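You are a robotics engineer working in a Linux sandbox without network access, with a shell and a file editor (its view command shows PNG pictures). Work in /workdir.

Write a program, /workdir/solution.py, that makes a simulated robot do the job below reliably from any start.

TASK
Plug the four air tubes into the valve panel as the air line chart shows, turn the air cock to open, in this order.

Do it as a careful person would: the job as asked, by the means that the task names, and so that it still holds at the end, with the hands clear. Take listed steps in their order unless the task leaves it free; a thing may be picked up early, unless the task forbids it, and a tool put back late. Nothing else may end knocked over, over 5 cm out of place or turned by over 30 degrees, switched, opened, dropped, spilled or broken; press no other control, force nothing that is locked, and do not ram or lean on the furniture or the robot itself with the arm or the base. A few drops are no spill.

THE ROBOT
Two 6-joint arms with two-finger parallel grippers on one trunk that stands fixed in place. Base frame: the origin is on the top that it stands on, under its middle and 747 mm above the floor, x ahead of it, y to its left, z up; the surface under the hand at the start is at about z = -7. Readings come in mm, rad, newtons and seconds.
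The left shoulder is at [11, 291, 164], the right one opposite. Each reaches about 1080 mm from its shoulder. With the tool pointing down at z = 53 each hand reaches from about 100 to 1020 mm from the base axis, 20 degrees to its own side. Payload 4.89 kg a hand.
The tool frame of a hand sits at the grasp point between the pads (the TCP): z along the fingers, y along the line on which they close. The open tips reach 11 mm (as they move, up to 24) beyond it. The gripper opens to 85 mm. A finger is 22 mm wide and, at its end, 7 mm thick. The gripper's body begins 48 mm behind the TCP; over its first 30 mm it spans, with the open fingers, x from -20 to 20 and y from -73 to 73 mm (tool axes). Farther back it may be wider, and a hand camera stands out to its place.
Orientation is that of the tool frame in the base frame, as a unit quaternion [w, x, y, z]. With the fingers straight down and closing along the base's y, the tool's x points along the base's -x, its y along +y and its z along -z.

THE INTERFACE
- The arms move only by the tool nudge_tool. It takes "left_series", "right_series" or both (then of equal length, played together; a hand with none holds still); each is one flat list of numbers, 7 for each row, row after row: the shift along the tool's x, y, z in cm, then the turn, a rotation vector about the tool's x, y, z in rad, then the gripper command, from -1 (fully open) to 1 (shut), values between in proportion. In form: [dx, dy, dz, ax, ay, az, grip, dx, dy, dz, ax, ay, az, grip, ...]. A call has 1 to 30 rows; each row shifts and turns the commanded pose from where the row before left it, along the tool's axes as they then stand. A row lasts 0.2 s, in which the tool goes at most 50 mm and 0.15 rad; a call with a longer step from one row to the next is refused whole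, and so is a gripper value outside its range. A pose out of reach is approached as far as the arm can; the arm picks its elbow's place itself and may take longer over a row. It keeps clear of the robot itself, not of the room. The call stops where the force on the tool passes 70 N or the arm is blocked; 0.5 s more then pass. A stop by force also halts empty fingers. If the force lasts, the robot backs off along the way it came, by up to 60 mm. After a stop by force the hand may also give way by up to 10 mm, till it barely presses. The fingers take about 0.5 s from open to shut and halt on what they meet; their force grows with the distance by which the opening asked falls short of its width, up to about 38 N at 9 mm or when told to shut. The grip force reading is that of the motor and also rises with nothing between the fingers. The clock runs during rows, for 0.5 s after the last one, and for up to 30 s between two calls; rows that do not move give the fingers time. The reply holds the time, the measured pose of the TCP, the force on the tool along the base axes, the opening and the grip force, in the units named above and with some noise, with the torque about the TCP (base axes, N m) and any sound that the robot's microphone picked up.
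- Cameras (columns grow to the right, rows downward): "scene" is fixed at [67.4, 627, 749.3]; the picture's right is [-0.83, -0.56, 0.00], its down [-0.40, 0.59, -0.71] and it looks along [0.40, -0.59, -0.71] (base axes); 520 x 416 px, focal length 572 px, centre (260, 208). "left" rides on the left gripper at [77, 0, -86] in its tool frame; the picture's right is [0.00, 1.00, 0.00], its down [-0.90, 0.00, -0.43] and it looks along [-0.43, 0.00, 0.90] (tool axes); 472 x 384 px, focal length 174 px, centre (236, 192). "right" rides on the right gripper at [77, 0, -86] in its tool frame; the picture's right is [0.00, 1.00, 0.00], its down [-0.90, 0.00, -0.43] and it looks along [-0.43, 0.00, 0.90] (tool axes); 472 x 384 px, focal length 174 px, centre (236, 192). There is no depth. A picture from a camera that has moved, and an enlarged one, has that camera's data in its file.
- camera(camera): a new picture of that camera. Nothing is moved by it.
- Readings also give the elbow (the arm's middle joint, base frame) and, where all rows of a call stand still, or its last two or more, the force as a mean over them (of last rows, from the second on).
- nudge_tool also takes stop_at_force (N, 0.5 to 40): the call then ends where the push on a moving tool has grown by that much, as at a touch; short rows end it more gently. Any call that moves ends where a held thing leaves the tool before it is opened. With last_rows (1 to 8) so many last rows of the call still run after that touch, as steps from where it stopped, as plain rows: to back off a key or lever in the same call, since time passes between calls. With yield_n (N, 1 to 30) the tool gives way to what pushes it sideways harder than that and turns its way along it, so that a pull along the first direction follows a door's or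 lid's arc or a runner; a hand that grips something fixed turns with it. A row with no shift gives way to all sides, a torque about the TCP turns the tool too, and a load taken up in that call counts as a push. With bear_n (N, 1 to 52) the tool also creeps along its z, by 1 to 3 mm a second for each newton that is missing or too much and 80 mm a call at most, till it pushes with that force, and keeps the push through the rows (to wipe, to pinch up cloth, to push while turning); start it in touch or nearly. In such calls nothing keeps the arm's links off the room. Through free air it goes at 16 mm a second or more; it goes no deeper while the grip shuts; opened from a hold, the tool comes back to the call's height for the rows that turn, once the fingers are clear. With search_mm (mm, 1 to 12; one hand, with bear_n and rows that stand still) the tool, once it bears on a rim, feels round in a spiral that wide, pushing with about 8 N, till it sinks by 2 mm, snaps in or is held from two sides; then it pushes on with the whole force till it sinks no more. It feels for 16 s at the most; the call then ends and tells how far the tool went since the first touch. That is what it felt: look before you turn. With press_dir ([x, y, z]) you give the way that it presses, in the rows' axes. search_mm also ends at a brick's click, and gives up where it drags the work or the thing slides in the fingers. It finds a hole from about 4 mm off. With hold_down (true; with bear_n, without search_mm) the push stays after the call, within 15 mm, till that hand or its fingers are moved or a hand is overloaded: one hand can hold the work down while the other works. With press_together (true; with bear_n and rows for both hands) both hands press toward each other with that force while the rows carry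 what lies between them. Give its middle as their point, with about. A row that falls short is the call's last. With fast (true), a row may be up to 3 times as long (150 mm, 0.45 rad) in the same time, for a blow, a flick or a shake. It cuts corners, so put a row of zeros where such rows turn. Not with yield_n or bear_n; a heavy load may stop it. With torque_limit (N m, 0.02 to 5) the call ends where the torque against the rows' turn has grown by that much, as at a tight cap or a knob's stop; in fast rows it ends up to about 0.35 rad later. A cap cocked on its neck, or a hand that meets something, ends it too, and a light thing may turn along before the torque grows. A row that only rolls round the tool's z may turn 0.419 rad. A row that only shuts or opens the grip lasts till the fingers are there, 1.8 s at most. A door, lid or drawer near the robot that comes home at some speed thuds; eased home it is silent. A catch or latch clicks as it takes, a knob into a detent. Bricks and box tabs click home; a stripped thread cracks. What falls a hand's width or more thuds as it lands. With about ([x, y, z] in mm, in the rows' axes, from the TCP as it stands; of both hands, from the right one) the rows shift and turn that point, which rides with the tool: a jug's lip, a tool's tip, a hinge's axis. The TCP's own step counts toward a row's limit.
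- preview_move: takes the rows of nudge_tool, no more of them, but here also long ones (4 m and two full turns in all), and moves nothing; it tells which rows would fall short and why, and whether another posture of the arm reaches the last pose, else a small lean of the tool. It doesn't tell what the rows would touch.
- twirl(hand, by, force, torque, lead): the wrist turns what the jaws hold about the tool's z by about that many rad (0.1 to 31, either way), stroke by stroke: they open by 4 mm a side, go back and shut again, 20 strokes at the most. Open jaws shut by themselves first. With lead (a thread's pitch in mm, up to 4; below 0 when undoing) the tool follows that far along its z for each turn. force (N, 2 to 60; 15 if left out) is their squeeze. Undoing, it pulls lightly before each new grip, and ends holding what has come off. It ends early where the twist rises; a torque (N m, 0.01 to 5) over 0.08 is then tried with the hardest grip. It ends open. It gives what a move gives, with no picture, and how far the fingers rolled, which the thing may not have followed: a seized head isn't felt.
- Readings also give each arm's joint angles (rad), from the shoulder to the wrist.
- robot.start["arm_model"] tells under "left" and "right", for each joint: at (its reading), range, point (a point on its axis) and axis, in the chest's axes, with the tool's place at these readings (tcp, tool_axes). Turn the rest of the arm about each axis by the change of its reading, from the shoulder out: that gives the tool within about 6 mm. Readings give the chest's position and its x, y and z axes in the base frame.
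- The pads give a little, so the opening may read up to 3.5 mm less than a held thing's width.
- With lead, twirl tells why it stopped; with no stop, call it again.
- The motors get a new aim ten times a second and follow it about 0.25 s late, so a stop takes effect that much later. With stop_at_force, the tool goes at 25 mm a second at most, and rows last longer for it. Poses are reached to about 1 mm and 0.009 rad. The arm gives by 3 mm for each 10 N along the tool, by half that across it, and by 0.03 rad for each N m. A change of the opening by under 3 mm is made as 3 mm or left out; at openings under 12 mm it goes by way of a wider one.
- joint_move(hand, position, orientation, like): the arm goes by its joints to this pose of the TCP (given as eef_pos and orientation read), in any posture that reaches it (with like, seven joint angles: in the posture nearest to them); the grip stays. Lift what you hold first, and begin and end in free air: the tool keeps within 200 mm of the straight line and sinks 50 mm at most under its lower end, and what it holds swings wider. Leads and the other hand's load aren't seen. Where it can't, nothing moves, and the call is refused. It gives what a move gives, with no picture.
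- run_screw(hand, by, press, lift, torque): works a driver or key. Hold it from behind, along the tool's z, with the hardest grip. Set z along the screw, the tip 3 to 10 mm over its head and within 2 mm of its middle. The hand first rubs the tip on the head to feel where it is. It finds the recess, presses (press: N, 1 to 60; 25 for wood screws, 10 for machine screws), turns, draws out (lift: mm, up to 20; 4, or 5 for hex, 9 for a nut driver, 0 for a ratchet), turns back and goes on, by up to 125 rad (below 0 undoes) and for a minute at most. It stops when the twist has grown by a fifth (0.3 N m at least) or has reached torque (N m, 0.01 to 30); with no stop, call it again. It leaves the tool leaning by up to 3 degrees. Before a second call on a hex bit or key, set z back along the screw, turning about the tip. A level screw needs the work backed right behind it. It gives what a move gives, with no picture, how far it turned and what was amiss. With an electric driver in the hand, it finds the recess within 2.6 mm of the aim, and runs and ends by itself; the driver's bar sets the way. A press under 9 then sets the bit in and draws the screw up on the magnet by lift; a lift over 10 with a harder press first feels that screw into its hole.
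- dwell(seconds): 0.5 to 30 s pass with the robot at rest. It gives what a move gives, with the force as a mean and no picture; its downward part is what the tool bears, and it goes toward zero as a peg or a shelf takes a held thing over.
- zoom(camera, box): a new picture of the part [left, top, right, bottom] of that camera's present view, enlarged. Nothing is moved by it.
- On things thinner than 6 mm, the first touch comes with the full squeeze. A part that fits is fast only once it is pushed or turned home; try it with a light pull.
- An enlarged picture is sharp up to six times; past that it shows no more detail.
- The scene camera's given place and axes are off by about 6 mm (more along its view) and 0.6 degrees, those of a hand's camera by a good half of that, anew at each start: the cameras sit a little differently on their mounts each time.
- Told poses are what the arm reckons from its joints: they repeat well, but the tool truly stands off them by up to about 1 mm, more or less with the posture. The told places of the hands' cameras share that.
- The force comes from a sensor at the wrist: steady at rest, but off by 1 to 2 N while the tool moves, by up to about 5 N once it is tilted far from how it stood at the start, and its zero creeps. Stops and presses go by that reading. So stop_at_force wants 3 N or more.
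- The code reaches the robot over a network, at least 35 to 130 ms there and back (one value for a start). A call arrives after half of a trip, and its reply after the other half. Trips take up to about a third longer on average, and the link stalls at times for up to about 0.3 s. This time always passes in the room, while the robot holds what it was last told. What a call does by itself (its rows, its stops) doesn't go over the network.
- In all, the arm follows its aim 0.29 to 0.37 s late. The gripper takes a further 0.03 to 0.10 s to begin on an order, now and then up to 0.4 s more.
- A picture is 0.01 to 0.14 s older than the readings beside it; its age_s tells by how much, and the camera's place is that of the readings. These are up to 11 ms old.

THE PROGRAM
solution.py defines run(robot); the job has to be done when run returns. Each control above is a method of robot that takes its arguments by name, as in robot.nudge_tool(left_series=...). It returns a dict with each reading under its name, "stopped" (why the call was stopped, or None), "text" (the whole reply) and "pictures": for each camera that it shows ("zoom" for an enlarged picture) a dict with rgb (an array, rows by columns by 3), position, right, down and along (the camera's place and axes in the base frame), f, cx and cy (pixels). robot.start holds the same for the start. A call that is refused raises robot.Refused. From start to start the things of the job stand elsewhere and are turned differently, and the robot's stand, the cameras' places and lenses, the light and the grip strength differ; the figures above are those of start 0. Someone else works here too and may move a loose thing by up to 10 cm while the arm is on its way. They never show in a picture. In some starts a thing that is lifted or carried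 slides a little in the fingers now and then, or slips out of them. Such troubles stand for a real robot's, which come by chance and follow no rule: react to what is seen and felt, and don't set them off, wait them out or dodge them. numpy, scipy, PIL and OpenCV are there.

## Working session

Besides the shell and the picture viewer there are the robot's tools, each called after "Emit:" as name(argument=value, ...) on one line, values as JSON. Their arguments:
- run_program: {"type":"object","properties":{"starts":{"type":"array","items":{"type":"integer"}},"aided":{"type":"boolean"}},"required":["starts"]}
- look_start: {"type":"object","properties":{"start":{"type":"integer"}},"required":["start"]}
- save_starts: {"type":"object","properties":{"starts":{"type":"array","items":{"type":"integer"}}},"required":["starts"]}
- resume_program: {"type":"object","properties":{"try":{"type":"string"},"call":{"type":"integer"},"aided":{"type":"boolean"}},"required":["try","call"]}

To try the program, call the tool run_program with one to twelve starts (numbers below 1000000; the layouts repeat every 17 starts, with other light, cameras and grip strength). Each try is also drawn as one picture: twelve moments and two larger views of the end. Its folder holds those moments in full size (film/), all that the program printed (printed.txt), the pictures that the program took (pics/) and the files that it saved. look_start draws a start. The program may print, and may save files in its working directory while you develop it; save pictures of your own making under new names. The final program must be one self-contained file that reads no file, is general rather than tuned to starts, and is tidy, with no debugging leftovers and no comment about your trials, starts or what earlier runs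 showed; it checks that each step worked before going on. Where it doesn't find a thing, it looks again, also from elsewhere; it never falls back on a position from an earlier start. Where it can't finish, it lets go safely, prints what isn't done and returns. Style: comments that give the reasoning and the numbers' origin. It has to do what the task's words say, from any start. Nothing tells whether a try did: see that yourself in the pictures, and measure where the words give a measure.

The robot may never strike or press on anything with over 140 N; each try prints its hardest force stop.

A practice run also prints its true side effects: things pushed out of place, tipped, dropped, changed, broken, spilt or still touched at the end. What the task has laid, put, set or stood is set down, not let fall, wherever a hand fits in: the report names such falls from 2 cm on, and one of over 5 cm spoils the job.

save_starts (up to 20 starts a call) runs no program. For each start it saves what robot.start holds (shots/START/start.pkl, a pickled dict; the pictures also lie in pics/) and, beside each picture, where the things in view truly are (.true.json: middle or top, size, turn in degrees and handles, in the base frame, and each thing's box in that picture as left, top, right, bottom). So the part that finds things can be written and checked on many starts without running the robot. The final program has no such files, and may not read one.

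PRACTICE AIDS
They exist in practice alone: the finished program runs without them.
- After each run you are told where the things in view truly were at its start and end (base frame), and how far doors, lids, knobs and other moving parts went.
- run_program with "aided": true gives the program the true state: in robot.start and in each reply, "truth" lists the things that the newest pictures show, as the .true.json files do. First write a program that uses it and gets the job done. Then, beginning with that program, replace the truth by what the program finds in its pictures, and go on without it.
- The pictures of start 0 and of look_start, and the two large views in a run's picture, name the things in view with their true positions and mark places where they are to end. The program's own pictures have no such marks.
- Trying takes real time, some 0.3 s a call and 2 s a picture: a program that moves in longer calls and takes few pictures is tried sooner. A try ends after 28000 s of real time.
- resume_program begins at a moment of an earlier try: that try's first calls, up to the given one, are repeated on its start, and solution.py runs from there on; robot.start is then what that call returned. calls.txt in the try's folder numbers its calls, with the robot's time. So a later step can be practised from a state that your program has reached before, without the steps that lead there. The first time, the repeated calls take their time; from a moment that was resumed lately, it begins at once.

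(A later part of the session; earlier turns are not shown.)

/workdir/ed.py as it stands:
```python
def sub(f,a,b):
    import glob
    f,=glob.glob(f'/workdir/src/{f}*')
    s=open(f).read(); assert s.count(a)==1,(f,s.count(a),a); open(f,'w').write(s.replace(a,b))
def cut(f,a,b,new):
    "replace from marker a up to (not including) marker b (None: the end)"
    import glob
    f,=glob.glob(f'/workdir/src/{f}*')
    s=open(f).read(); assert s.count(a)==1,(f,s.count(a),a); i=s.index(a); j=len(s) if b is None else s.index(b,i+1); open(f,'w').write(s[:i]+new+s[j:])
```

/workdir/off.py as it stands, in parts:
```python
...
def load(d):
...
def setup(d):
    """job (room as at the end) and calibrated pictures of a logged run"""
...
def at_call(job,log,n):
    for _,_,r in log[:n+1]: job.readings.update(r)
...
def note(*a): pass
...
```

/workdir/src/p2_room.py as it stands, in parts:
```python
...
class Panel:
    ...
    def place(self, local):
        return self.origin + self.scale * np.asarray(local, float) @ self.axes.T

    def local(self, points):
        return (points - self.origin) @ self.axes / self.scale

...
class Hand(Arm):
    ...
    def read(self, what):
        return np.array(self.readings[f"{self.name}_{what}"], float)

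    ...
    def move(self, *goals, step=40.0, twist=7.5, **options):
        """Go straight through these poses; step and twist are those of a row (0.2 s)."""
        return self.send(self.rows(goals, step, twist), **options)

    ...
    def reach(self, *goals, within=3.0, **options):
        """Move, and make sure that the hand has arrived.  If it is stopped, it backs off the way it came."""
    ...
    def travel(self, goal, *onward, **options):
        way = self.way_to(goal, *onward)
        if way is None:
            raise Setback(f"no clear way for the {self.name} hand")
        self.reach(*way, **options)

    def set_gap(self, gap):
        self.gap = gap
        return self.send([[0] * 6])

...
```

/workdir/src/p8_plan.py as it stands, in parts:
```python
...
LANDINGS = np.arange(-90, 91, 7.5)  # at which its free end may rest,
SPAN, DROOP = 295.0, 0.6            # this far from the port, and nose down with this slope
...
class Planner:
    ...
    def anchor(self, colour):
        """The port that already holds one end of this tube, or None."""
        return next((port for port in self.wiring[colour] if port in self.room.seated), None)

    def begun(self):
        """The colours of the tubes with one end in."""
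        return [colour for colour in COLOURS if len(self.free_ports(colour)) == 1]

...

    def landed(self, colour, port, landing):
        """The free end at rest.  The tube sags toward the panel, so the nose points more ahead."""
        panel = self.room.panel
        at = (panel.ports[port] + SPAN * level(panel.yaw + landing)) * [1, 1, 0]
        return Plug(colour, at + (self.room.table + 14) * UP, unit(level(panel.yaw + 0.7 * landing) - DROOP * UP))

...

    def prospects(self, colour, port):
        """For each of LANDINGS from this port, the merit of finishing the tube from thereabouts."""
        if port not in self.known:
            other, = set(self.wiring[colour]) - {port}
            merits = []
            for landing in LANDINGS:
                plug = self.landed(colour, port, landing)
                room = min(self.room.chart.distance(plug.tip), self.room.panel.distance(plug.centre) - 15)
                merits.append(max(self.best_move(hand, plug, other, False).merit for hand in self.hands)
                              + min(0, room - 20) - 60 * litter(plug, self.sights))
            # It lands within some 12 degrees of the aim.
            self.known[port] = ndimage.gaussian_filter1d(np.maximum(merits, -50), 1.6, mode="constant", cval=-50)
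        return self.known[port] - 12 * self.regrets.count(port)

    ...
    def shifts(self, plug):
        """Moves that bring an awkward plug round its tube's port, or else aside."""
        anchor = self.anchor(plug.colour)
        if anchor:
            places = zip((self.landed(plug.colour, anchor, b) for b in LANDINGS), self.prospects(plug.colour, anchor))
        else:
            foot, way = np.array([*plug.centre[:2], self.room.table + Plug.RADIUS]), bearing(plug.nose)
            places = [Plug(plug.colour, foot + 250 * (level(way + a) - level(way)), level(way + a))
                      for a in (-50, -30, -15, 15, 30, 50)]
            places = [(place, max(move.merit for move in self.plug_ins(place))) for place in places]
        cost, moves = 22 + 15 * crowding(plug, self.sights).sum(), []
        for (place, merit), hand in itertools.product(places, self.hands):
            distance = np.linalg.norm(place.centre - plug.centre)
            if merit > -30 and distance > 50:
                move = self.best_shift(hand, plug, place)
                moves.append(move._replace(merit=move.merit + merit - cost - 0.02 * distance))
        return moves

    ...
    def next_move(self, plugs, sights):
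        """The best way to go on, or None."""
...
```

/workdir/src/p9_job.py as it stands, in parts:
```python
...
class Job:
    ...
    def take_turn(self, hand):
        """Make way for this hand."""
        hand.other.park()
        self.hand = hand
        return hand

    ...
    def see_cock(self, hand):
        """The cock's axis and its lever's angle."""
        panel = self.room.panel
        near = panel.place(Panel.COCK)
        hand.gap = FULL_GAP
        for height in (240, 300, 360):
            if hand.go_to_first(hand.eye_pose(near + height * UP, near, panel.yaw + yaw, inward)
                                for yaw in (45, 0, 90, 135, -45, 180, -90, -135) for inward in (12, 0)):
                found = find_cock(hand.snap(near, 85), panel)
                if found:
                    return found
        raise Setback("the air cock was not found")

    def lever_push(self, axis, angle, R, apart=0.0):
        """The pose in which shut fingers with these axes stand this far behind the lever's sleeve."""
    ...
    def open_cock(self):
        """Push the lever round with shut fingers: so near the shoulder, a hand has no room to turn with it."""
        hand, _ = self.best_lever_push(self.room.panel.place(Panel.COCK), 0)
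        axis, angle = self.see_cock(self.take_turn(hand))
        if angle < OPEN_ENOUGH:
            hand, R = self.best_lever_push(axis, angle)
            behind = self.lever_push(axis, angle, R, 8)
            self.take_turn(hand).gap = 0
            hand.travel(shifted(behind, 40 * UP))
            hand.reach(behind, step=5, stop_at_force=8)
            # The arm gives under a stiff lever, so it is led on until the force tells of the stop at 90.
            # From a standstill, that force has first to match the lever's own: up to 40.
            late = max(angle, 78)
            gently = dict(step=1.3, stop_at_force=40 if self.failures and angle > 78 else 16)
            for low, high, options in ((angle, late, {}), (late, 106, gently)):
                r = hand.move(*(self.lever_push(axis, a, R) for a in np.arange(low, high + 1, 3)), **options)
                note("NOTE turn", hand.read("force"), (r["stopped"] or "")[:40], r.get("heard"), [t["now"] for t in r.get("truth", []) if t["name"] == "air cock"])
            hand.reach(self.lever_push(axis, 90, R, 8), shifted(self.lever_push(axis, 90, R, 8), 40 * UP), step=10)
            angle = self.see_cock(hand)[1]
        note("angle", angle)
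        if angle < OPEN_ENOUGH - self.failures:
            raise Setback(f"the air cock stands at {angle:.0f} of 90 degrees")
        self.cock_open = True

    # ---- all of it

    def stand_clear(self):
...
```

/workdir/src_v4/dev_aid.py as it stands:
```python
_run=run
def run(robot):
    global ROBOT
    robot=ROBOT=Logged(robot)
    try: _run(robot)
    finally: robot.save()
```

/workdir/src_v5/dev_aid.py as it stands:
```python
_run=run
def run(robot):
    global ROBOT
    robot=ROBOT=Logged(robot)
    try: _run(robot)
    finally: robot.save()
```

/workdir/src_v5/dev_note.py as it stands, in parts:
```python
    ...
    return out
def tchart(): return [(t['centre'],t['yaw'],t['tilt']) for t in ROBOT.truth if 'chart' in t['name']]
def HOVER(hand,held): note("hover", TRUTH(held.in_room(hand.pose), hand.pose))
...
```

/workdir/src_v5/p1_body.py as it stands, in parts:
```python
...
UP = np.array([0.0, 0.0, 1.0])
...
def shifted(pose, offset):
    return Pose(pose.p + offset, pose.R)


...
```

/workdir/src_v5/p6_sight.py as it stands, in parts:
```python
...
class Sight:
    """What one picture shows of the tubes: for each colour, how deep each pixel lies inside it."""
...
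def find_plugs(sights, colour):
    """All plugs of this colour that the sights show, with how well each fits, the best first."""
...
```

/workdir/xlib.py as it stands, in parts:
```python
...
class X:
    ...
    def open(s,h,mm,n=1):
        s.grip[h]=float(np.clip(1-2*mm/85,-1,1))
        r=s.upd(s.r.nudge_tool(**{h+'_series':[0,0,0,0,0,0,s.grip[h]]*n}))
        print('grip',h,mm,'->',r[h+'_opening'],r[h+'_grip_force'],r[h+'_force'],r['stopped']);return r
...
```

View /workdir/v/a.png

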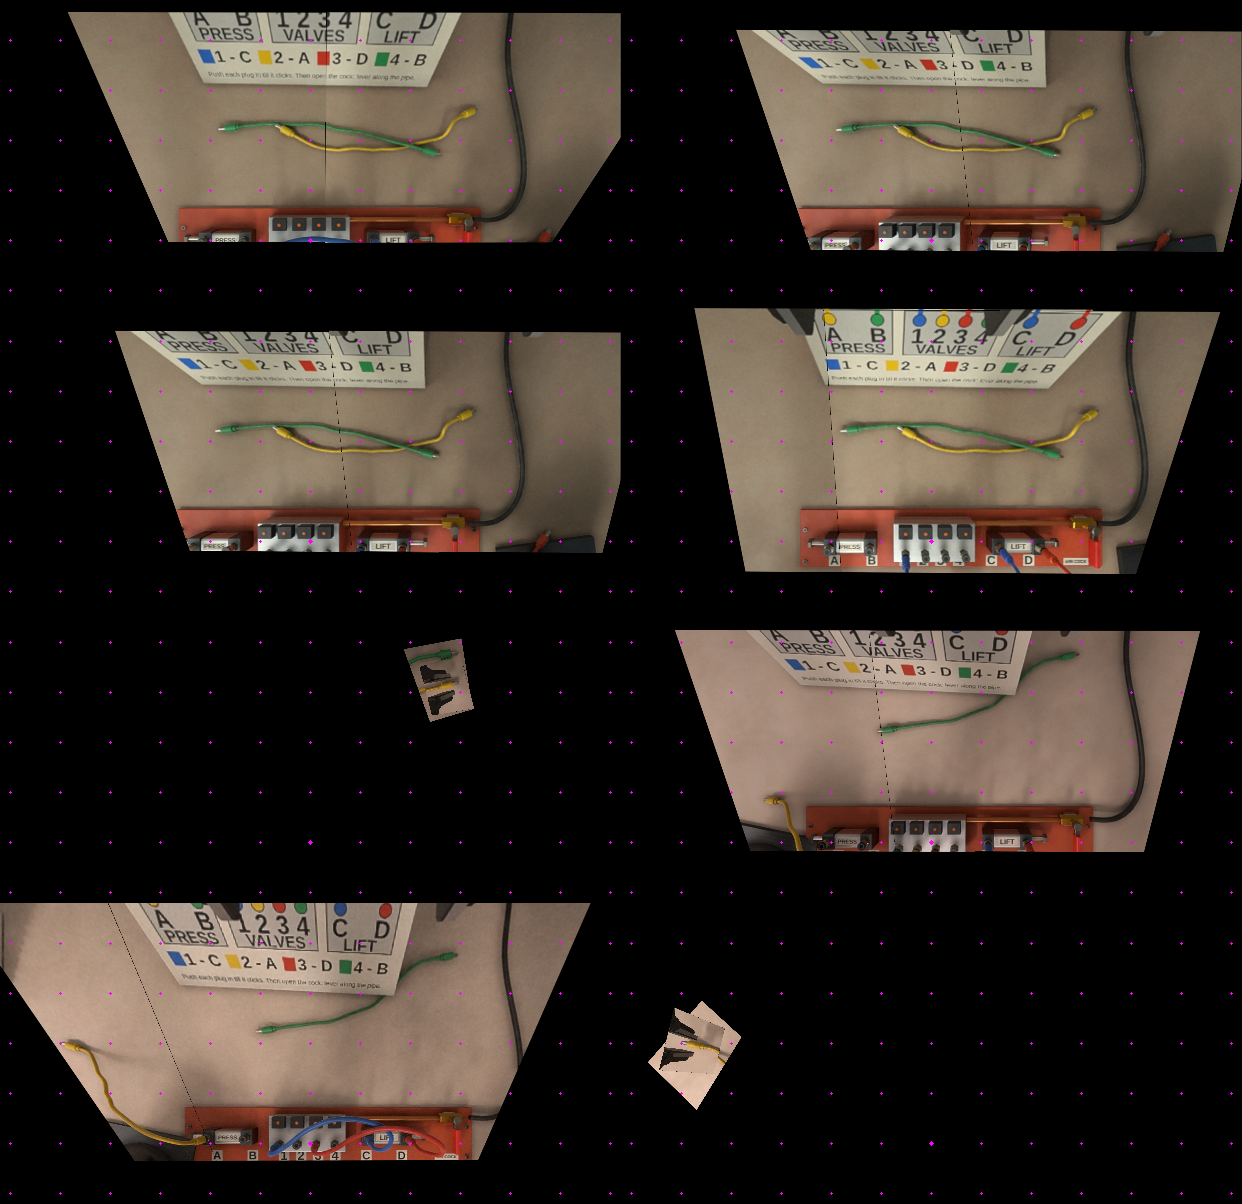

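```bash
cd /workdir && python - <<'E'
from ed import *
cut('p9','            behind = self.lever_push(axis, angle, R, 8)','        note("angle", angle)','''            behind = self.lever_push(axis, angle, R, 8)
            # An arch may lean over the lever, and fingers that shut there would trap it.  They
            # shut high above, and come from the far side, which at worst pushes it away.
            self.take_turn(hand).set_gap(0)
            hand.travel(shifted(self.lever_push(axis, 100, R), 40 * UP))
            hand.reach(shifted(behind, 40 * UP), step=15)
            hand.reach(behind, step=5, stop_at_force=8)
            # The arm gives under a stiff lever, so it is led on until the force tells of the stop at 90.
            # From a standstill, that force has first to match the lever's own: up to 40.
            late = max(angle, 78)
            gently = dict(step=1.3, stop_at_force=40 if angle > 70 else 16)
            for low, high, options in ((angle, late, {}), (late, 106, gently)):
                reply = hand.move(*(self.lever_push(axis, a, R) for a in np.arange(low, high + 1, 3)), **options)
                note("NOTE turn", hand.read("force"), (reply["stopped"] or "")[:40], [t["now"] for t in reply.get("truth", []) if t["name"] == "air cock"])
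                if reply["stopped"]:
                    break
            back = shifted(hand.pose, -6 * self.room.panel.axes[:, 0])
            hand.reach(back, shifted(back, 40 * UP), step=8)
            angle = self.see_cock(hand)[1]
''')
sub('p9','for height in (240, 300, 360):','for height in (300, 360, 260):')
sub('p8','''    def landed(self, colour, port, landing):''','''    def landed(self, colour, port, landing, droop):''')
sub('p8','- DROOP * UP))','- droop * UP))')
sub('p8','def prospects(self, colour, port):','def prospects(self, colour, port, droop=DROOP):')
sub('p8','''        if port not in self.known:
            other,''','''        key = port, droop
        if key not in self.known:
            other,''')
sub('p8','plug = self.landed(colour, port, landing)','plug = self.landed(colour, port, landing, droop)')
sub('p8','self.known[port] = ndimage','self.known[key] = ndimage')
sub('p8','return self.known[port] - 12','return self.known[key] - 12')
sub('p8','''            places = zip((self.landed(plug.colour, anchor, b) for b in LANDINGS), self.prospects(plug.colour, anchor))
''','''            droop = np.clip(-plug.nose[2], 0.15, DROOP)     # a tube keeps its bends
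            places = zip((self.landed(plug.colour, anchor, landing, droop) for landing in LANDINGS),
                         self.prospects(plug.colour, anchor, droop))
''')
E
cat > t_stops.py <<'E'
import pickle,glob,sys,re,collections
C=collections.Counter(); H=collections.Counter()
for d in sorted(sum((glob.glob(f'runs/{a}_start*') for a in sys.argv[1:]),[])):
    log=pickle.load(open(d+'/log.pkl','rb'))
    for i,(n,k,r) in enumerate(log):
        if r.get('stopped'): C[re.sub(r'[-\d.]+|left|right','',r['stopped'])[20:110]]+=1
        if r.get('heard'): H[str(r['heard'])]+=1
        for h in('left','right'):
            f=r.get(h+'_force')
            if n=='nudge_tool' and f and sum(v*v for v in f)>15**2 and len(k.get(h+'_series',[]))>28 and r[h+'_opening']>1: print(d,i,h,f,r[h+'_opening'])
for k,v in C.most_common(): print(v,k)
print(H)
E
python t_stops.py 024 027 030 031
python - <<'E'
from off import *
for d,call,seated in (('031_start173',328,dict(B='green',A='yellow',D='red',C='blue',**{'1':'blue','2':'yellow','3':'red'})),('031_start173',406,dict(B='green',A='yellow',D='red',C='blue',**{'1':'blue','2':'yellow','3':'red'})),('031_start182',311,dict(A='yellow',D='red',C='blue',**{'1':'blue','3':'red'}))):
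    log,pics,job=setup(d); P=job.room.panel; at_call(job,log,call); job.room.seated=seated
    S=[Sight(p,job.room) for p in [p for p in pics if p.call<=call][-4:]]; col=job.planner.begun()[0]
    plugs=[p for p,_ in find_plugs(S,col)[:1]]; m=job.planner.next_move(plugs,S); a=job.planner.anchor(col)
    print(d,call,m and (m.merit,m.hand.name,m.port,m.place and P.local(m.place.centre).round()))
    for dr in(.15,.3,.6): print(dr,job.planner.prospects(col,a,dr).round().astype(int))
E
```

```text
runs/027_start13 604 left [2.6, 3.7, 28.8] 13.2
runs/030_start111 245 left [-8.1, 4.8, 46.1] 14.1
runs/030_start13 461 left [-6.0, 1.7, 48.2] 13.2
runs/030_start5 79 right [-7.3, -10.0, 44.9] 13.6
runs/031_start179 333 right [-5.5, -3.4, 45.6] 14.0
runs/031_start186 107 left [-5.3, -5.7, 46.0] 13.3
344 nd): it sank and bears again, or is held from two sides; the commanded pose is now the mea
234 nd): the force on the tool changed by as much as was asked; the commanded pose now lies on
5 nd): the force on the tool passed its limit at  N (the readings are from after the stop); 
2 nd): the held thing  the tool; the commanded pose is now the measured one
Counter({'snap': 335, 'pop': 11, 'thud': 1})
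031_start173 328 (np.float64(-27.97775277448395), 'right', None, array([221., 327., -38.]))
0.15 [-47 -42 -32 -20 -10  -5  -3  -4  -7 -12 -18 -23 -25 -23 -18 -12  -7  -4
  -3  -4  -6 -12 -21 -33 -42]
0.3 [-43 -35 -23 -13  -6  -3  -2  -3  -7 -12 -19 -24 -27 -24 -19 -12  -7  -3
  -2  -3  -5 -11 -21 -33 -42]
0.6 [-43 -34 -22 -12  -5  -2  -1  -3  -7 -13 -21 -27 -29 -27 -21 -13  -7  -3
  -1  -1  -2  -5 -11 -21 -33]
031_start173 406 (np.float64(-31.284222827656272), 'left', None, array([269., 266., -38.]))
0.15 [-47 -42 -32 -20 -10  -5  -3  -4  -7 -12 -18 -23 -25 -23 -18 -12  -7  -4
  -3  -4  -6 -12 -21 -33 -42]
0.3 [-43 -35 -23 -13  -6  -3  -2  -3  -7 -12 -19 -24 -27 -24 -19 -12  -7  -3
  -2  -3  -5 -11 -21 -33 -42]
0.6 [-43 -34 -22 -12  -5  -2  -1  -3  -7 -13 -21 -27 -29 -27 -21 -13  -7  -3
  -1  -1  -2  -5 -11 -21 -33]
031_start182 311 (np.float64(-28.99959392260354), 'left', None, array([229., 407., -37.]))
0.15 [-43 -35 -23 -13  -6  -3  -4  -8 -15 -25 -34 -39 -39 -32 -22 -12  -6  -3
  -3  -4  -6 -12 -21 -33 -42]
0.3 [-43 -34 -23 -12  -5  -2  -3  -8 -15 -25 -34 -40 -40 -33 -22 -12  -6  -3
  -2  -3  -6 -12 -22 -33 -42]
0.6 [-43 -34 -22 -11  -5  -2  -4  -8 -17 -28 -38 -44 -43 -36 -26 -15  -7  -4
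  -4  -7 -13 -23 -34 -43 -48]
```

```bash
cd /workdir && python - <<'E'
from ed import *
sub('p8','''    def landed(self, colour, port, landing, droop):''','''    def landed(self, colour, port, landing):''')
sub('p8','- droop * UP))','- DROOP * UP))')
sub('p8','def prospects(self, colour, port, droop=DROOP):','def prospects(self, colour, port):')
sub('p8','''        key = port, droop
        if key not in self.known:
            other,''','''        if port not in self.known:
            other,''')
sub('p8','plug = self.landed(colour, port, landing, droop)','plug = self.landed(colour, port, landing)')
sub('p8','self.known[key] = ndimage','self.known[port] = ndimage')
sub('p8','return self.known[key] - 12','return self.known[port] - 12')
sub('p8','''            droop = np.clip(-plug.nose[2], 0.15, DROOP)     # a tube keeps its bends
            places = zip((self.landed(plug.colour, anchor, landing, droop) for landing in LANDINGS),
                         self.prospects(plug.colour, anchor, droop))
''','''            places = zip((self.landed(plug.colour, anchor, b) for b in LANDINGS), self.prospects(plug.colour, anchor))
''')
sub('dev_note',"for t in ROBOT.truth if 'chart'","for t in ROBOT.truth or [] if 'chart'")
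E
./build.sh src/dev_log.py src/dev_note.py src/dev_aid.py; grep -l "held thing" runs/0[23]*/notes.txt; grep -c . runs/031_start185/calls.txt; sed -n 60,70p runs/031_start185/calls.txt | cut -c1-250; python -c "print([(n,n%17) for n in range(1000,1012)])"
```

```text
runs/027_start13/notes.txt
314
60 60.3 s zoom
61 72.8 s preview_move
62 76.4 s nudge_tool
63 76.5 s preview_move
64 80.0 s nudge_tool
65 80.0 s zoom
66 80.1 s preview_move
67 82.2 s nudge_tool
68 82.2 s zoom
69 83.4 s nudge_tool
70 86.2 s nudge_tool
[(1000, 14), (1001, 15), (1002, 16), (1003, 0), (1004, 1), (1005, 2), (1006, 3), (1007, 4), (1008, 5), (1009, 6), (1010, 7), (1011, 8)]
```

Emit:
run_program(starts=[1000,1001,1002,1003,1004,1005,1006,1007,1008,1009,1010,1011])

```text
start 1000: the program ran to its end; ended at 611 s after 374 calls; force stops 0; side effects: none; picture: runs/032_start1000/film.png
truly, at the start (base frame, mm): blue air tube middle [353.0, -80.0, -5.0]; blue air plug middle [378.0, 120.0, -2.0], turned 177.0 degrees; blue air plug middle [309.0, -277.0, -2.0], turned -14.0 degrees; yellow air tube middle [397.0, -125.0, -2.0]; yellow air plug middle [445.0, 59.0, -2.0], turned -37.0 degrees; yellow air plug middle [431.0, -302.0, 0.0], turned -108.0 degrees; red air tube middle [452.0, 86.0, 2.0]; red air plug middle [509.0, 277.0, -2.0], turned 173.0 degrees; red air plug middle [423.0, -111.0, -2.0], turned -18.0 degrees; green air tube middle [430.0, -30.0, -4.0]; green air plug middle [460.0, 167.0, -2.0], turned -179.0 degrees; green air plug middle [362.0, -219.0, -2.0], turned -44.0 degrees; air cock middle [198.0, -243.0, 37.0], turned to 0.0 degrees (shut 0.0, open 90.0); air line chart middle [624.0, -26.0, 130.0], turned -99.0 degrees
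truly, at the end (base frame, mm): blue air tube middle [220.0, 18.0, 151.0]; blue air plug middle [215.0, -77.0, 52.0], turned 94.0 degrees; blue air plug middle [225.0, 93.0, 52.0], turned -36.0 degrees; yellow air tube middle [236.0, 136.0, 146.0]; yellow air plug middle [256.0, 228.0, 52.0], turned 170.0 degrees; yellow air plug middle [221.0, 58.0, 51.0], turned -66.0 degrees; red air tube middle [220.0, -42.0, 143.0]; red air plug middle [216.0, 23.0, 52.0], turned 159.0 degrees; red air plug middle [205.0, -150.0, 52.0], turned -61.0 degrees; green air tube middle [232.0, 83.0, 151.0]; green air plug middle [246.0, 155.0, 51.0], turned 137.0 degrees; green air plug middle [212.0, -12.0, 51.0], turned -57.0 degrees; air cock middle [224.0, -276.0, 37.0], turned to 90.0 degrees (shut 0.0, open 90.0)
truly, parts that move: air cock turns from 0 (shut) to 90 (open) degrees: 0 at the start, 0 to 90 on the way, 90 at the end
real time 954 cpu 60

start 1001: the program ran to its end; ended at 477 s after 301 calls; force stops 0; side effects: none; picture: runs/032_start1001/film.png
truly, at the start (base frame, mm): blue air tube middle [235.0, 101.0, -4.0]; blue air plug middle [212.0, 300.0, -2.0], turned 0.0 degrees; blue air plug middle [300.0, -85.0, -2.0], turned -141.0 degrees; yellow air tube middle [352.0, -56.0, -4.0]; yellow air plug middle [336.0, 145.0, -2.0], turned -179.0 degrees; yellow air plug middle [367.0, -256.0, -2.0], turned 1.0 degrees; red air tube middle [340.0, 157.0, -4.0]; red air plug middle [290.0, 352.0, -2.0], turned 13.0 degrees; red air plug middle [388.0, -39.0, -2.0], turned -169.0 degrees; green air tube middle [363.0, 56.0, 2.0]; green air plug middle [327.0, 249.0, -1.0], turned -24.0 degrees; green air plug middle [443.0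, -127.0, -1.0], turned -135.0 degrees; air cock middle [237.0, -233.0, 36.0], turned to 0.0 degrees (shut 0.0, open 90.0); air line chart middle [546.0, 73.0, 122.0], turned -78.0 degrees
truly, at the end (base frame, mm): blue air tube middle [178.0, -3.0, 151.0]; blue air plug middle [199.0, -76.0, 50.0], turned -124.0 degrees; blue air plug middle [156.0, 83.0, 50.0], turned 24.0 degrees; yellow air tube middle [161.0, 144.0, 149.0]; yellow air plug middle [163.0, 50.0, 50.0], turned 155.0 degrees; yellow air plug middle [141.0, 217.0, 50.0], turned -14.0 degrees; red air tube middle [212.0, -78.0, 143.0]; red air plug middle [213.0, -146.0, 50.0], turned -133.0 degrees; red air plug middle [169.0, 16.0, 50.0], turned 41.0 degrees; green air tube middle [174.0, 43.0, 142.0]; green air plug middle [155.0, 147.0, 50.0], turned -103.0 degrees; green air plug middle [176.0, -17.0, 50.0], turned 50.0 degrees; air cock middle [270.0, -255.0, 36.0], turned to 90.0 degrees (shut 0.0, open 90.0)
truly, parts that move: air cock turns from 0 (shut) to 90 (open) degrees: 0 at the start, 0 to 90 on the way, 90 at the end
real time 759 cpu 48

start 1002: the program ran to its end; ended at 489 s after 309 calls; force stops 0; side effects: none; picture: runs/032_start1002/film.png
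truly, at the start (base frame, mm): blue air tube middle [313.0, 110.0, 7.0]; blue air plug middle [316.0, 310.0, 5.0], turned -57.0 degrees; blue air plug middle [350.0, -86.0, 5.0], turned -123.0 degrees; yellow air tube middle [399.0, -57.0, 2.0]; yellow air plug middle [429.0, 141.0, 4.0], turned 175.0 degrees; yellow air plug middle [348.0, -252.0, 4.0], turned -17.0 degrees; red air tube middle [327.0, -11.0, 2.0]; red air plug middle [319.0, 190.0, 4.0], turned -178.0 degrees; red air plug middle [337.0, -213.0, 4.0], turned 3.0 degrees; green air tube middle [482.0, 51.0, 2.0]; green air plug middle [484.0, 252.0, 4.0], turned 138.0 degrees; green air plug middle [486.0, -151.0, 4.0], turned 158.0 degrees; air cock middle [265.0, -198.0, 42.0], turned to 0.0 degrees (shut 0.0, open 90.0); air line chart middle [642.0, 57.0, 121.0], turned -86.0 degrees
truly, at the end (base frame, mm): blue air tube middle [258.0, 56.0, 156.0]; blue air plug middle [257.0, -37.0, 56.0], turned 116.0 degrees; blue air plug middle [243.0, 128.0, 56.0], turned -39.0 degrees; yellow air tube middle [249.0, 181.0, 157.0]; yellow air plug middle [253.0, 262.0, 56.0], turned 149.0 degrees; yellow air plug middle [244.0, 93.0, 56.0], turned -29.0 degrees; red air tube middle [270.0, -39.0, 150.0]; red air plug middle [258.0, -108.0, 56.0], turned -140.0 degrees; red air plug middle [245.0, 60.0, 56.0], turned 47.0 degrees; green air tube middle [248.0, 115.0, 157.0]; green air plug middle [245.0, 26.0, 56.0], turned 116.0 degrees; green air plug middle [254.0, 190.0, 56.0], turned -44.0 degrees; air cock middle [294.0, -226.0, 42.0], turned to 90.0 degrees (shut 0.0, open 90.0)
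truly, parts that move: air cock turns from 0 (shut) to 90 (open) degrees: 0 at the start, 0 to 90 on the way, 90 at the end
real time 770 cpu 59

start 1003: the program ran to its end; ended at 617 s after 380 calls; force stops 0; side effects: none; picture: runs/032_start1003/film.png
truly, at the start (base frame, mm): blue air tube middle [402.0, 107.0, -2.0]; blue air plug middle [393.0, 307.0, -1.0], turned 7.0 degrees; blue air plug middle [370.0, -90.0, 0.0], turned -177.0 degrees; yellow air tube middle [404.0, -102.0, -3.0]; yellow air plug middle [399.0, 96.0, -1.0], turned -147.0 degrees; yellow air plug middle [457.0, -292.0, -1.0], turned 18.0 degrees; red air tube middle [457.0, 65.0, -3.0]; red air plug middle [491.0, 262.0, -1.0], turned 162.0 degrees; red air plug middle [458.0, -135.0, -1.0], turned -6.0 degrees; green air tube middle [492.0, -2.0, -3.0]; green air plug middle [490.0, 199.0, -1.0], turned 175.0 degrees; green air plug middle [497.0, -202.0, -1.0], turned -8.0 degrees; air cock middle [263.0, -229.0, 37.0], turned to 0.0 degrees (shut 0.0, open 90.0); air line chart middle [630.0, 104.0, 118.0], turned -95.0 degrees
truly, at the end (base frame, mm): blue air tube middle [244.0, 31.0, 149.0]; blue air plug middle [235.0, 99.0, 51.0], turned 146.0 degrees; blue air plug middle [252.0, -67.0, 52.0], turned -48.0 degrees; yellow air tube middle [237.0, 152.0, 152.0]; yellow air plug middle [243.0, 234.0, 51.0], turned 176.0 degrees; yellow air plug middle [237.0, 64.0, 51.0], turned -36.0 degrees; red air tube middle [260.0, -68.0, 148.0]; red air plug middle [254.0, -138.0, 51.0], turned -155.0 degrees; red air plug middle [238.0, 30.0, 52.0], turned 87.0 degrees; green air tube middle [261.0, 91.0, 148.0]; green air plug middle [239.0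, -4.0, 51.0], turned -111.0 degrees; green air plug middle [245.0, 162.0, 51.0], turned -154.0 degrees; air cock middle [292.0, -256.0, 37.0], turned to 90.0 degrees (shut 0.0, open 90.0)
truly, parts that move: air cock turns from 0 (shut) to 90 (open) degrees: 0 at the start, 0 to 90 on the way, 90 at the end
real time 982 cpu 68

start 1004: the program ran to its end; ended at 473 s after 299 calls; force stops 0; side effects: none; picture: runs/032_start1004/film.png
truly, at the start (base frame, mm): blue air tube middle [383.0, -87.0, 2.0]; blue air plug middle [372.0, 114.0, 5.0], turned -174.0 degrees; blue air plug middle [371.0, -288.0, 5.0], turned -6.0 degrees; yellow air tube middle [339.0, -10.0, 2.0]; yellow air plug middle [357.0, 189.0, 5.0], turned -1.0 degrees; yellow air plug middle [298.0, -204.0, 5.0], turned 176.0 degrees; red air tube middle [397.0, -65.0, 4.0]; red air plug middle [463.0, 125.0, 5.0], turned -20.0 degrees; red air plug middle [327.0, -255.0, 5.0], turned 159.0 degrees; green air tube middle [550.0, 16.0, 2.0]; green air plug middle [570.0, 213.0, 5.0], turned -177.0 degrees; green air plug middle [485.0, -174.0, 5.0], turned -26.0 degrees; air cock middle [201.0, -233.0, 44.0], turned to 0.0 degrees (shut 0.0, open 90.0); air line chart middle [641.0, -73.0, 132.0], turned -105.0 degrees
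truly, at the end (base frame, mm): blue air tube middle [268.0, 28.0, 151.0]; blue air plug middle [258.0, 99.0, 58.0], turned 132.0 degrees; blue air plug middle [232.0, -69.0, 58.0], turned -70.0 degrees; yellow air tube middle [273.0, 157.0, 158.0]; yellow air plug middle [300.0, 232.0, 58.0], turned 123.0 degrees; yellow air plug middle [250.0, 65.0, 59.0], turned -57.0 degrees; red air tube middle [252.0, -43.0, 151.0]; red air plug middle [242.0, 31.0, 58.0], turned 148.0 degrees; red air plug middle [216.0, -141.0, 58.0], turned -106.0 degrees; green air tube middle [284.0, 83.0, 153.0]; green air plug middle [284.0, 160.0, 58.0], turned 120.0 degrees; green air plug middle [235.0, -4.0, 58.0], turned -104.0 degrees; air cock middle [223.0, -268.0, 44.0], turned to 90.0 degrees (shut 0.0, open 90.0)
truly, parts that move: air cock turns from 0 (shut) to 90 (open) degrees: 0 at the start, 0 to 90 on the way, 90 at the end
real time 722 cpu 46

start 1005: the program ran to its end; ended at 569 s after 358 calls; force stops 0; side effects: none; picture: runs/032_start1005/film.png
truly, at the start (base frame, mm): blue air tube middle [322.0, 74.0, 1.0]; blue air plug middle [323.0, 275.0, 3.0], turned -7.0 degrees; blue air plug middle [336.0, -127.0, 3.0], turned -174.0 degrees; yellow air tube middle [369.0, 98.0, 1.0]; yellow air plug middle [362.0, 299.0, 3.0], turned 2.0 degrees; yellow air plug middle [373.0, -104.0, 3.0], turned -180.0 degrees; red air tube middle [411.0, 122.0, 3.0]; red air plug middle [417.0, 321.0, 4.0], turned -10.0 degrees; red air plug middle [423.0, -79.0, 3.0], turned -175.0 degrees; green air tube middle [402.0, 30.0, 3.0]; green air plug middle [415.0, 217.0, 4.0], turned -61.0 degrees; green air plug middle [403.0, -167.0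, 3.0], turned 8.0 degrees; air cock middle [256.0, -214.0, 41.0], turned to 0.0 degrees (shut 0.0, open 90.0); air line chart middle [603.0, 119.0, 133.0], turned -84.0 degrees
truly, at the end (base frame, mm): blue air tube middle [230.0, 39.0, 154.0]; blue air plug middle [238.0, -53.0, 55.0], turned 147.0 degrees; blue air plug middle [215.0, 110.0, 55.0], turned -42.0 degrees; yellow air tube middle [215.0, 167.0, 155.0]; yellow air plug middle [217.0, 76.0, 55.0], turned 157.0 degrees; yellow air plug middle [216.0, 245.0, 55.0], turned -12.0 degrees; red air tube middle [241.0, -47.0, 154.0]; red air plug middle [220.0, 42.0, 56.0], turned -94.0 degrees; red air plug middle [243.0, -125.0, 55.0], turned 15.0 degrees; green air tube middle [248.0, 103.0, 136.0]; green air plug middle [222.0, 8.0, 55.0], turned 123.0 degrees; green air plug middle [221.0, 174.0, 55.0], turned -23.0 degrees; air cock middle [286.0, -240.0, 41.0], turned to 90.0 degrees (shut 0.0, open 90.0)
truly, parts that move: air cock turns from 0 (shut) to 90 (open) degrees: 0 at the start, 0 to 90 on the way, 90 at the end
real time 918 cpu 55

start 1006: the program ran to its end; ended at 604 s after 382 calls; force stops 0; side effects: none; picture: runs/032_start1006/film.png
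truly, at the start (base frame, mm): blue air tube middle [286.0, 105.0, 0.0]; blue air plug middle [234.0, 298.0, 3.0], turned 4.0 degrees; blue air plug middle [359.0, -83.0, 3.0], turned -157.0 degrees; yellow air tube middle [442.0, 30.0, 0.0]; yellow air plug middle [362.0, 215.0, 3.0], turned -156.0 degrees; yellow air plug middle [515.0, -158.0, 3.0], turned 28.0 degrees; red air tube middle [342.0, 69.0, 0.0]; red air plug middle [294.0, 266.0, 3.0], turned -167.0 degrees; red air plug middle [391.0, -126.0, 3.0], turned 14.0 degrees; green air tube middle [539.0, -1.0, 4.0]; green air plug middle [435.0, 151.0, 3.0], turned -130.0 degrees; green air plug middle [696.0, -100.0, 4.0], turned 23.0 degrees; air cock middle [279.0, -207.0, 42.0], turned to 0.0 degrees (shut 0.0, open 90.0); air line chart middle [599.0, 180.0, 140.0], turned -77.0 degrees
truly, at the end (base frame, mm): blue air tube middle [209.0, 40.0, 156.0]; blue air plug middle [236.0, -47.0, 56.0], turned 177.0 degrees; blue air plug middle [186.0, 114.0, 56.0], turned -42.0 degrees; yellow air tube middle [172.0, 170.0, 156.0]; yellow air plug middle [167.0, 251.0, 57.0], turned 179.0 degrees; yellow air plug middle [195.0, 80.0, 56.0], turned -28.0 degrees; red air tube middle [251.0, -67.0, 126.0]; red air plug middle [202.0, 46.0, 56.0], turned -154.0 degrees; red air plug middle [252.0, -118.0, 56.0], turned 61.0 degrees; green air tube middle [190.0, 96.0, 152.0]; green air plug middle [210.0, 12.0, 56.0], turned 19.0 degrees; green air plug middle [184.0, 179.0, 56.0], turned 138.0 degrees; air cock middle [314.0, -229.0, 42.0], turned to 90.0 degrees (shut 0.0, open 90.0)
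truly, parts that move: air cock turns from 0 (shut) to 90 (open) degrees: 0 at the start, 0 to 90 on the way, 90 at the end
real time 1023 cpu 47

start 1007: the program ran to its end; ended at 680 s after 432 calls; force stops 0; side effects: none; picture: runs/032_start1007/film.png
truly, at the start (base frame, mm): blue air tube middle [408.0, 144.0, -3.0]; blue air plug middle [379.0, 343.0, 0.0], turned 9.0 degrees; blue air plug middle [409.0, -57.0, 0.0], turned 171.0 degrees; yellow air tube middle [416.0, 84.0, -1.0]; yellow air plug middle [356.0, 270.0, 0.0], turned 8.0 degrees; yellow air plug middle [409.0, -114.0, 0.0], turned 169.0 degrees; red air tube middle [450.0, 83.0, -3.0]; red air plug middle [400.0, 277.0, 0.0], turned -160.0 degrees; red air plug middle [478.0, -117.0, 0.0], turned 5.0 degrees; green air tube middle [508.0, 125.0, -3.0]; green air plug middle [456.0, 320.0, 0.0], turned -159.0 degrees; green air plug middle [533.0, -74.0, 0.0], turned 2.0 degrees; air cock middle [294.0, -175.0, 39.0], turned to 0.0 degrees (shut 0.0, open 90.0); air line chart middle [638.0, 224.0, 126.0], turned -81.0 degrees
truly, at the end (base frame, mm): blue air tube middle [272.0, 58.0, 144.0]; blue air plug middle [230.0, 156.0, 53.0], turned -120.0 degrees; blue air plug middle [265.0, -11.0, 53.0], turned 48.0 degrees; yellow air tube middle [260.0, 230.0, 134.0]; yellow air plug middle [222.0, 294.0, 54.0], turned 22.0 degrees; yellow air plug middle [235.0, 121.0, 53.0], turned 138.0 degrees; red air tube middle [277.0, -12.0, 147.0]; red air plug middle [240.0, 86.0, 54.0], turned -140.0 degrees; red air plug middle [275.0, -84.0, 53.0], turned 55.0 degrees; green air tube middle [252.0, 143.0, 153.0]; green air plug middle [232.0, 221.0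, 54.0], turned 131.0 degrees; green air plug middle [245.0, 52.0, 54.0], turned -60.0 degrees; air cock middle [328.0, -200.0, 39.0], turned to 90.0 degrees (shut 0.0, open 90.0)
truly, parts that move: air cock turns from 0 (shut) to 90 (open) degrees: 0 at the start, 0 to 90 on the way, 90 at the end
real time 1065 cpu 104

start 1008: the program ran to its end; ended at 470 s after 305 calls; force stops 0; side effects: none; picture: runs/032_start1008/film.png
truly, at the start (base frame, mm): blue air tube middle [368.0, 35.0, 1.0]; blue air plug middle [387.0, 236.0, 4.0], turned -179.0 degrees; blue air plug middle [357.0, -165.0, 4.0], turned -4.0 degrees; yellow air tube middle [489.0, 62.0, 1.0]; yellow air plug middle [472.0, 263.0, 4.0], turned -173.0 degrees; yellow air plug middle [471.0, -134.0, 4.0], turned -23.0 degrees; red air tube middle [506.0, 114.0, 1.0]; red air plug middle [502.0, 316.0, 4.0], turned -180.0 degrees; red air plug middle [506.0, -88.0, 4.0], turned -11.0 degrees; green air tube middle [531.0, -58.0, 1.0]; green air plug middle [547.0, 142.0, 4.0], turned -179.0 degrees; green air plug middle [475.0, -251.0, 4.0], turned -25.0 degrees; air cock middle [258.0, -229.0, 43.0], turned to 0.0 degrees (shut 0.0, open 90.0); air line chart middle [649.0, 63.0, 123.0], turned -94.0 degrees
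truly, at the end (base frame, mm): blue air tube middle [272.0, 40.0, 152.0]; blue air plug middle [262.0, -62.0, 57.0], turned 95.0 degrees; blue air plug middle [259.0, 108.0, 57.0], turned -30.0 degrees; yellow air tube middle [266.0, 165.0, 158.0]; yellow air plug middle [279.0, 246.0, 57.0], turned 176.0 degrees; yellow air plug middle [258.0, 73.0, 57.0], turned -34.0 degrees; red air tube middle [274.0, -70.0, 149.0]; red air plug middle [257.0, -136.0, 57.0], turned -155.0 degrees; red air plug middle [255.0, 37.0, 57.0], turned 45.0 degrees; green air tube middle [259.0, 94.0, 157.0]; green air plug middle [253.0, 3.0, 57.0], turned 107.0 degrees; green air plug middle [275.0, 172.0, 57.0], turned -32.0 degrees; air cock middle [286.0, -260.0, 43.0], turned to 90.0 degrees (shut 0.0, open 90.0)
truly, parts that move: air cock turns from 0 (shut) to 90 (open) degrees: 0 at the start, 0 to 90 on the way, 90 at the end
real time 726 cpu 46

start 1009: the program ran to its end; ended at 481 s after 308 calls; force stops 0; side effects: none; picture: runs/032_start1009/film.png
truly, at the start (base frame, mm): blue air tube middle [250.0, 28.0, -5.0]; blue air plug middle [247.0, 230.0, -2.0], turned -3.0 degrees; blue air plug middle [279.0, -170.0, -2.0], turned -162.0 degrees; yellow air tube middle [366.0, -60.0, -2.0]; yellow air plug middle [297.0, 129.0, -2.0], turned -137.0 degrees; yellow air plug middle [408.0, -257.0, -2.0], turned 7.0 degrees; red air tube middle [353.0, 22.0, -5.0]; red air plug middle [374.0, 223.0, -2.0], turned 172.0 degrees; red air plug middle [344.0, -179.0, -2.0], turned -1.0 degrees; green air tube middle [398.0, 96.0, -5.0]; green air plug middle [382.0, 297.0, -2.0], turned 112.0 degrees; green air plug middle [413.0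, -106.0, -2.0], turned 140.0 degrees; air cock middle [202.0, -228.0, 37.0], turned to 0.0 degrees (shut 0.0, open 90.0); air line chart middle [588.0, 31.0, 121.0], turned -86.0 degrees
truly, at the end (base frame, mm): blue air tube middle [199.0, 37.0, 144.0]; blue air plug middle [189.0, -64.0, 51.0], turned 111.0 degrees; blue air plug middle [169.0, 104.0, 51.0], turned -38.0 degrees; yellow air tube middle [171.0, 159.0, 151.0]; yellow air plug middle [175.0, 241.0, 51.0], turned 150.0 degrees; yellow air plug middle [170.0, 69.0, 51.0], turned -24.0 degrees; red air tube middle [202.0, -69.0, 141.0]; red air plug middle [192.0, -137.0, 51.0], turned -150.0 degrees; red air plug middle [172.0, 34.0, 51.0], turned 46.0 degrees; green air tube middle [172.0, 90.0, 152.0]; green air plug middle [174.0, 0.0, 51.0], turned 117.0 degrees; green air plug middle [178.0, 168.0, 51.0], turned -35.0 degrees; air cock middle [232.0, -256.0, 37.0], turned to 90.0 degrees (shut 0.0, open 90.0)
truly, parts that move: air cock turns from 0 (shut) to 90 (open) degrees: 0 at the start, 0 to 90 on the way, 90 at the end
real time 735 cpu 60

start 1010: the program ran to its end; ended at 409 s after 276 calls; force stops 10, the hardest at 101 N; side effects: none; picture: runs/032_start1010/film.png
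truly, at the start (base frame, mm): blue air tube middle [297.0, 62.0, 2.0]; blue air plug middle [251.0, 258.0, 5.0], turned 8.0 degrees; blue air plug middle [361.0, -129.0, 5.0], turned -160.0 degrees; yellow air tube middle [360.0, -42.0, 2.0]; yellow air plug middle [304.0, 152.0, 5.0], turned 18.0 degrees; yellow air plug middle [404.0, -238.0, 5.0], turned -169.0 degrees; red air tube middle [390.0, 178.0, 2.0]; red air plug middle [386.0, 380.0, 5.0], turned -179.0 degrees; red air plug middle [397.0, -23.0, 5.0], turned 2.0 degrees; green air tube middle [420.0, 38.0, 2.0]; green air plug middle [400.0, 238.0, 5.0], turned -180.0 degrees; green air plug middle [479.0, -153.0, 5.0], turned 25.0 degrees; air cock middle [206.0, -187.0, 43.0], turned to 0.0 degrees (shut 0.0, open 90.0); air line chart middle [548.0, 91.0, 125.0], turned -87.0 degrees
truly, at the end (base frame, mm): blue air tube middle [192.0, 75.0, 152.0]; blue air plug middle [167.0, 140.0, 57.0], turned 154.0 degrees; blue air plug middle [190.0, -25.0, 57.0], turned -66.0 degrees; yellow air tube middle [250.0, 387.0, 91.0]; yellow air plug middle [391.0, 481.0, 9.0], turned 155.0 degrees; yellow air plug middle [171.0, 275.0, 57.0], turned -59.0 degrees; red air tube middle [200.0, 11.0, 146.0]; red air plug middle [194.0, -97.0, 57.0], turned 108.0 degrees; red air plug middle [172.0, 71.0, 57.0], turned -22.0 degrees; green air tube middle [229.0, 212.0, 140.0]; green air plug middle [175.0, 203.0, 59.0], turned 112.0 degrees; green air plug middle [282.0, 206.0, 16.0], turned -106.0 degrees; air cock middle [206.0, -187.0, 43.0], turned to 0.0 degrees (shut 0.0, open 90.0)
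truly, parts that move: air cock turns from 0 (shut) to 90 (open) degrees: 0 at the start, 0 to 0 on the way, 0 at the end
Stopped: the left hand did not arrive: stopped in row 3 (left hand): the force on the tool passed its limit at 94 N (the readings are from after the stop); the commanded pose is now the measured one. Not done: no tube is in port 2; the air cock is not open.
real time 713 cpu 43

start 1011: the program ran to its end; ended at 476 s after 308 calls; force stops 0; side effects: none; picture: runs/032_start1011/film.png
truly, at the start (base frame, mm): blue air tube middle [436.0, 52.0, -2.0]; blue air plug middle [389.0, 248.0, 0.0], turned -139.0 degrees; blue air plug middle [461.0, -148.0, 0.0], turned 2.0 degrees; yellow air tube middle [403.0, 104.0, -3.0]; yellow air plug middle [419.0, 305.0, 0.0], turned 168.0 degrees; yellow air plug middle [387.0, -97.0, 0.0], turned 13.0 degrees; red air tube middle [495.0, 7.0, -1.0]; red air plug middle [442.0, 201.0, -1.0], turned -166.0 degrees; red air plug middle [554.0, -187.0, -1.0], turned 18.0 degrees; green air tube middle [486.0, -40.0, -1.0]; green air plug middle [497.0, 160.0, 0.0], turned -6.0 degrees; green air plug middle [472.0, -240.0, 0.0], turned -179.0 degrees; air cock middle [260.0, -203.0, 39.0], turned to 0.0 degrees (shut 0.0, open 90.0); air line chart middle [642.0, 115.0, 130.0], turned -93.0 degrees
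truly, at the end (base frame, mm): blue air tube middle [245.0, 57.0, 152.0]; blue air plug middle [239.0, 134.0, 53.0], turned 134.0 degrees; blue air plug middle [253.0, -37.0, 53.0], turned -43.0 degrees; yellow air tube middle [242.0, 191.0, 154.0]; yellow air plug middle [250.0, 272.0, 53.0], turned 150.0 degrees; yellow air plug middle [240.0, 99.0, 53.0], turned -42.0 degrees; red air tube middle [257.0, -11.0, 151.0]; red air plug middle [240.0, 63.0, 53.0], turned 126.0 degrees; red air plug middle [253.0, -110.0, 53.0], turned -56.0 degrees; green air tube middle [256.0, 119.0, 151.0]; green air plug middle [240.0, 28.0, 53.0], turned -104.0 degrees; green air plug middle [251.0, 199.0, 53.0], turned -167.0 degrees; air cock middle [289.0, -232.0, 39.0], turned to 90.0 degrees (shut 0.0, open 90.0)
truly, parts that move: air cock turns from 0 (shut) to 90 (open) degrees: 0 at the start, 0 to 90 on the way, 90 at the end
real time 746 cpu 47
```

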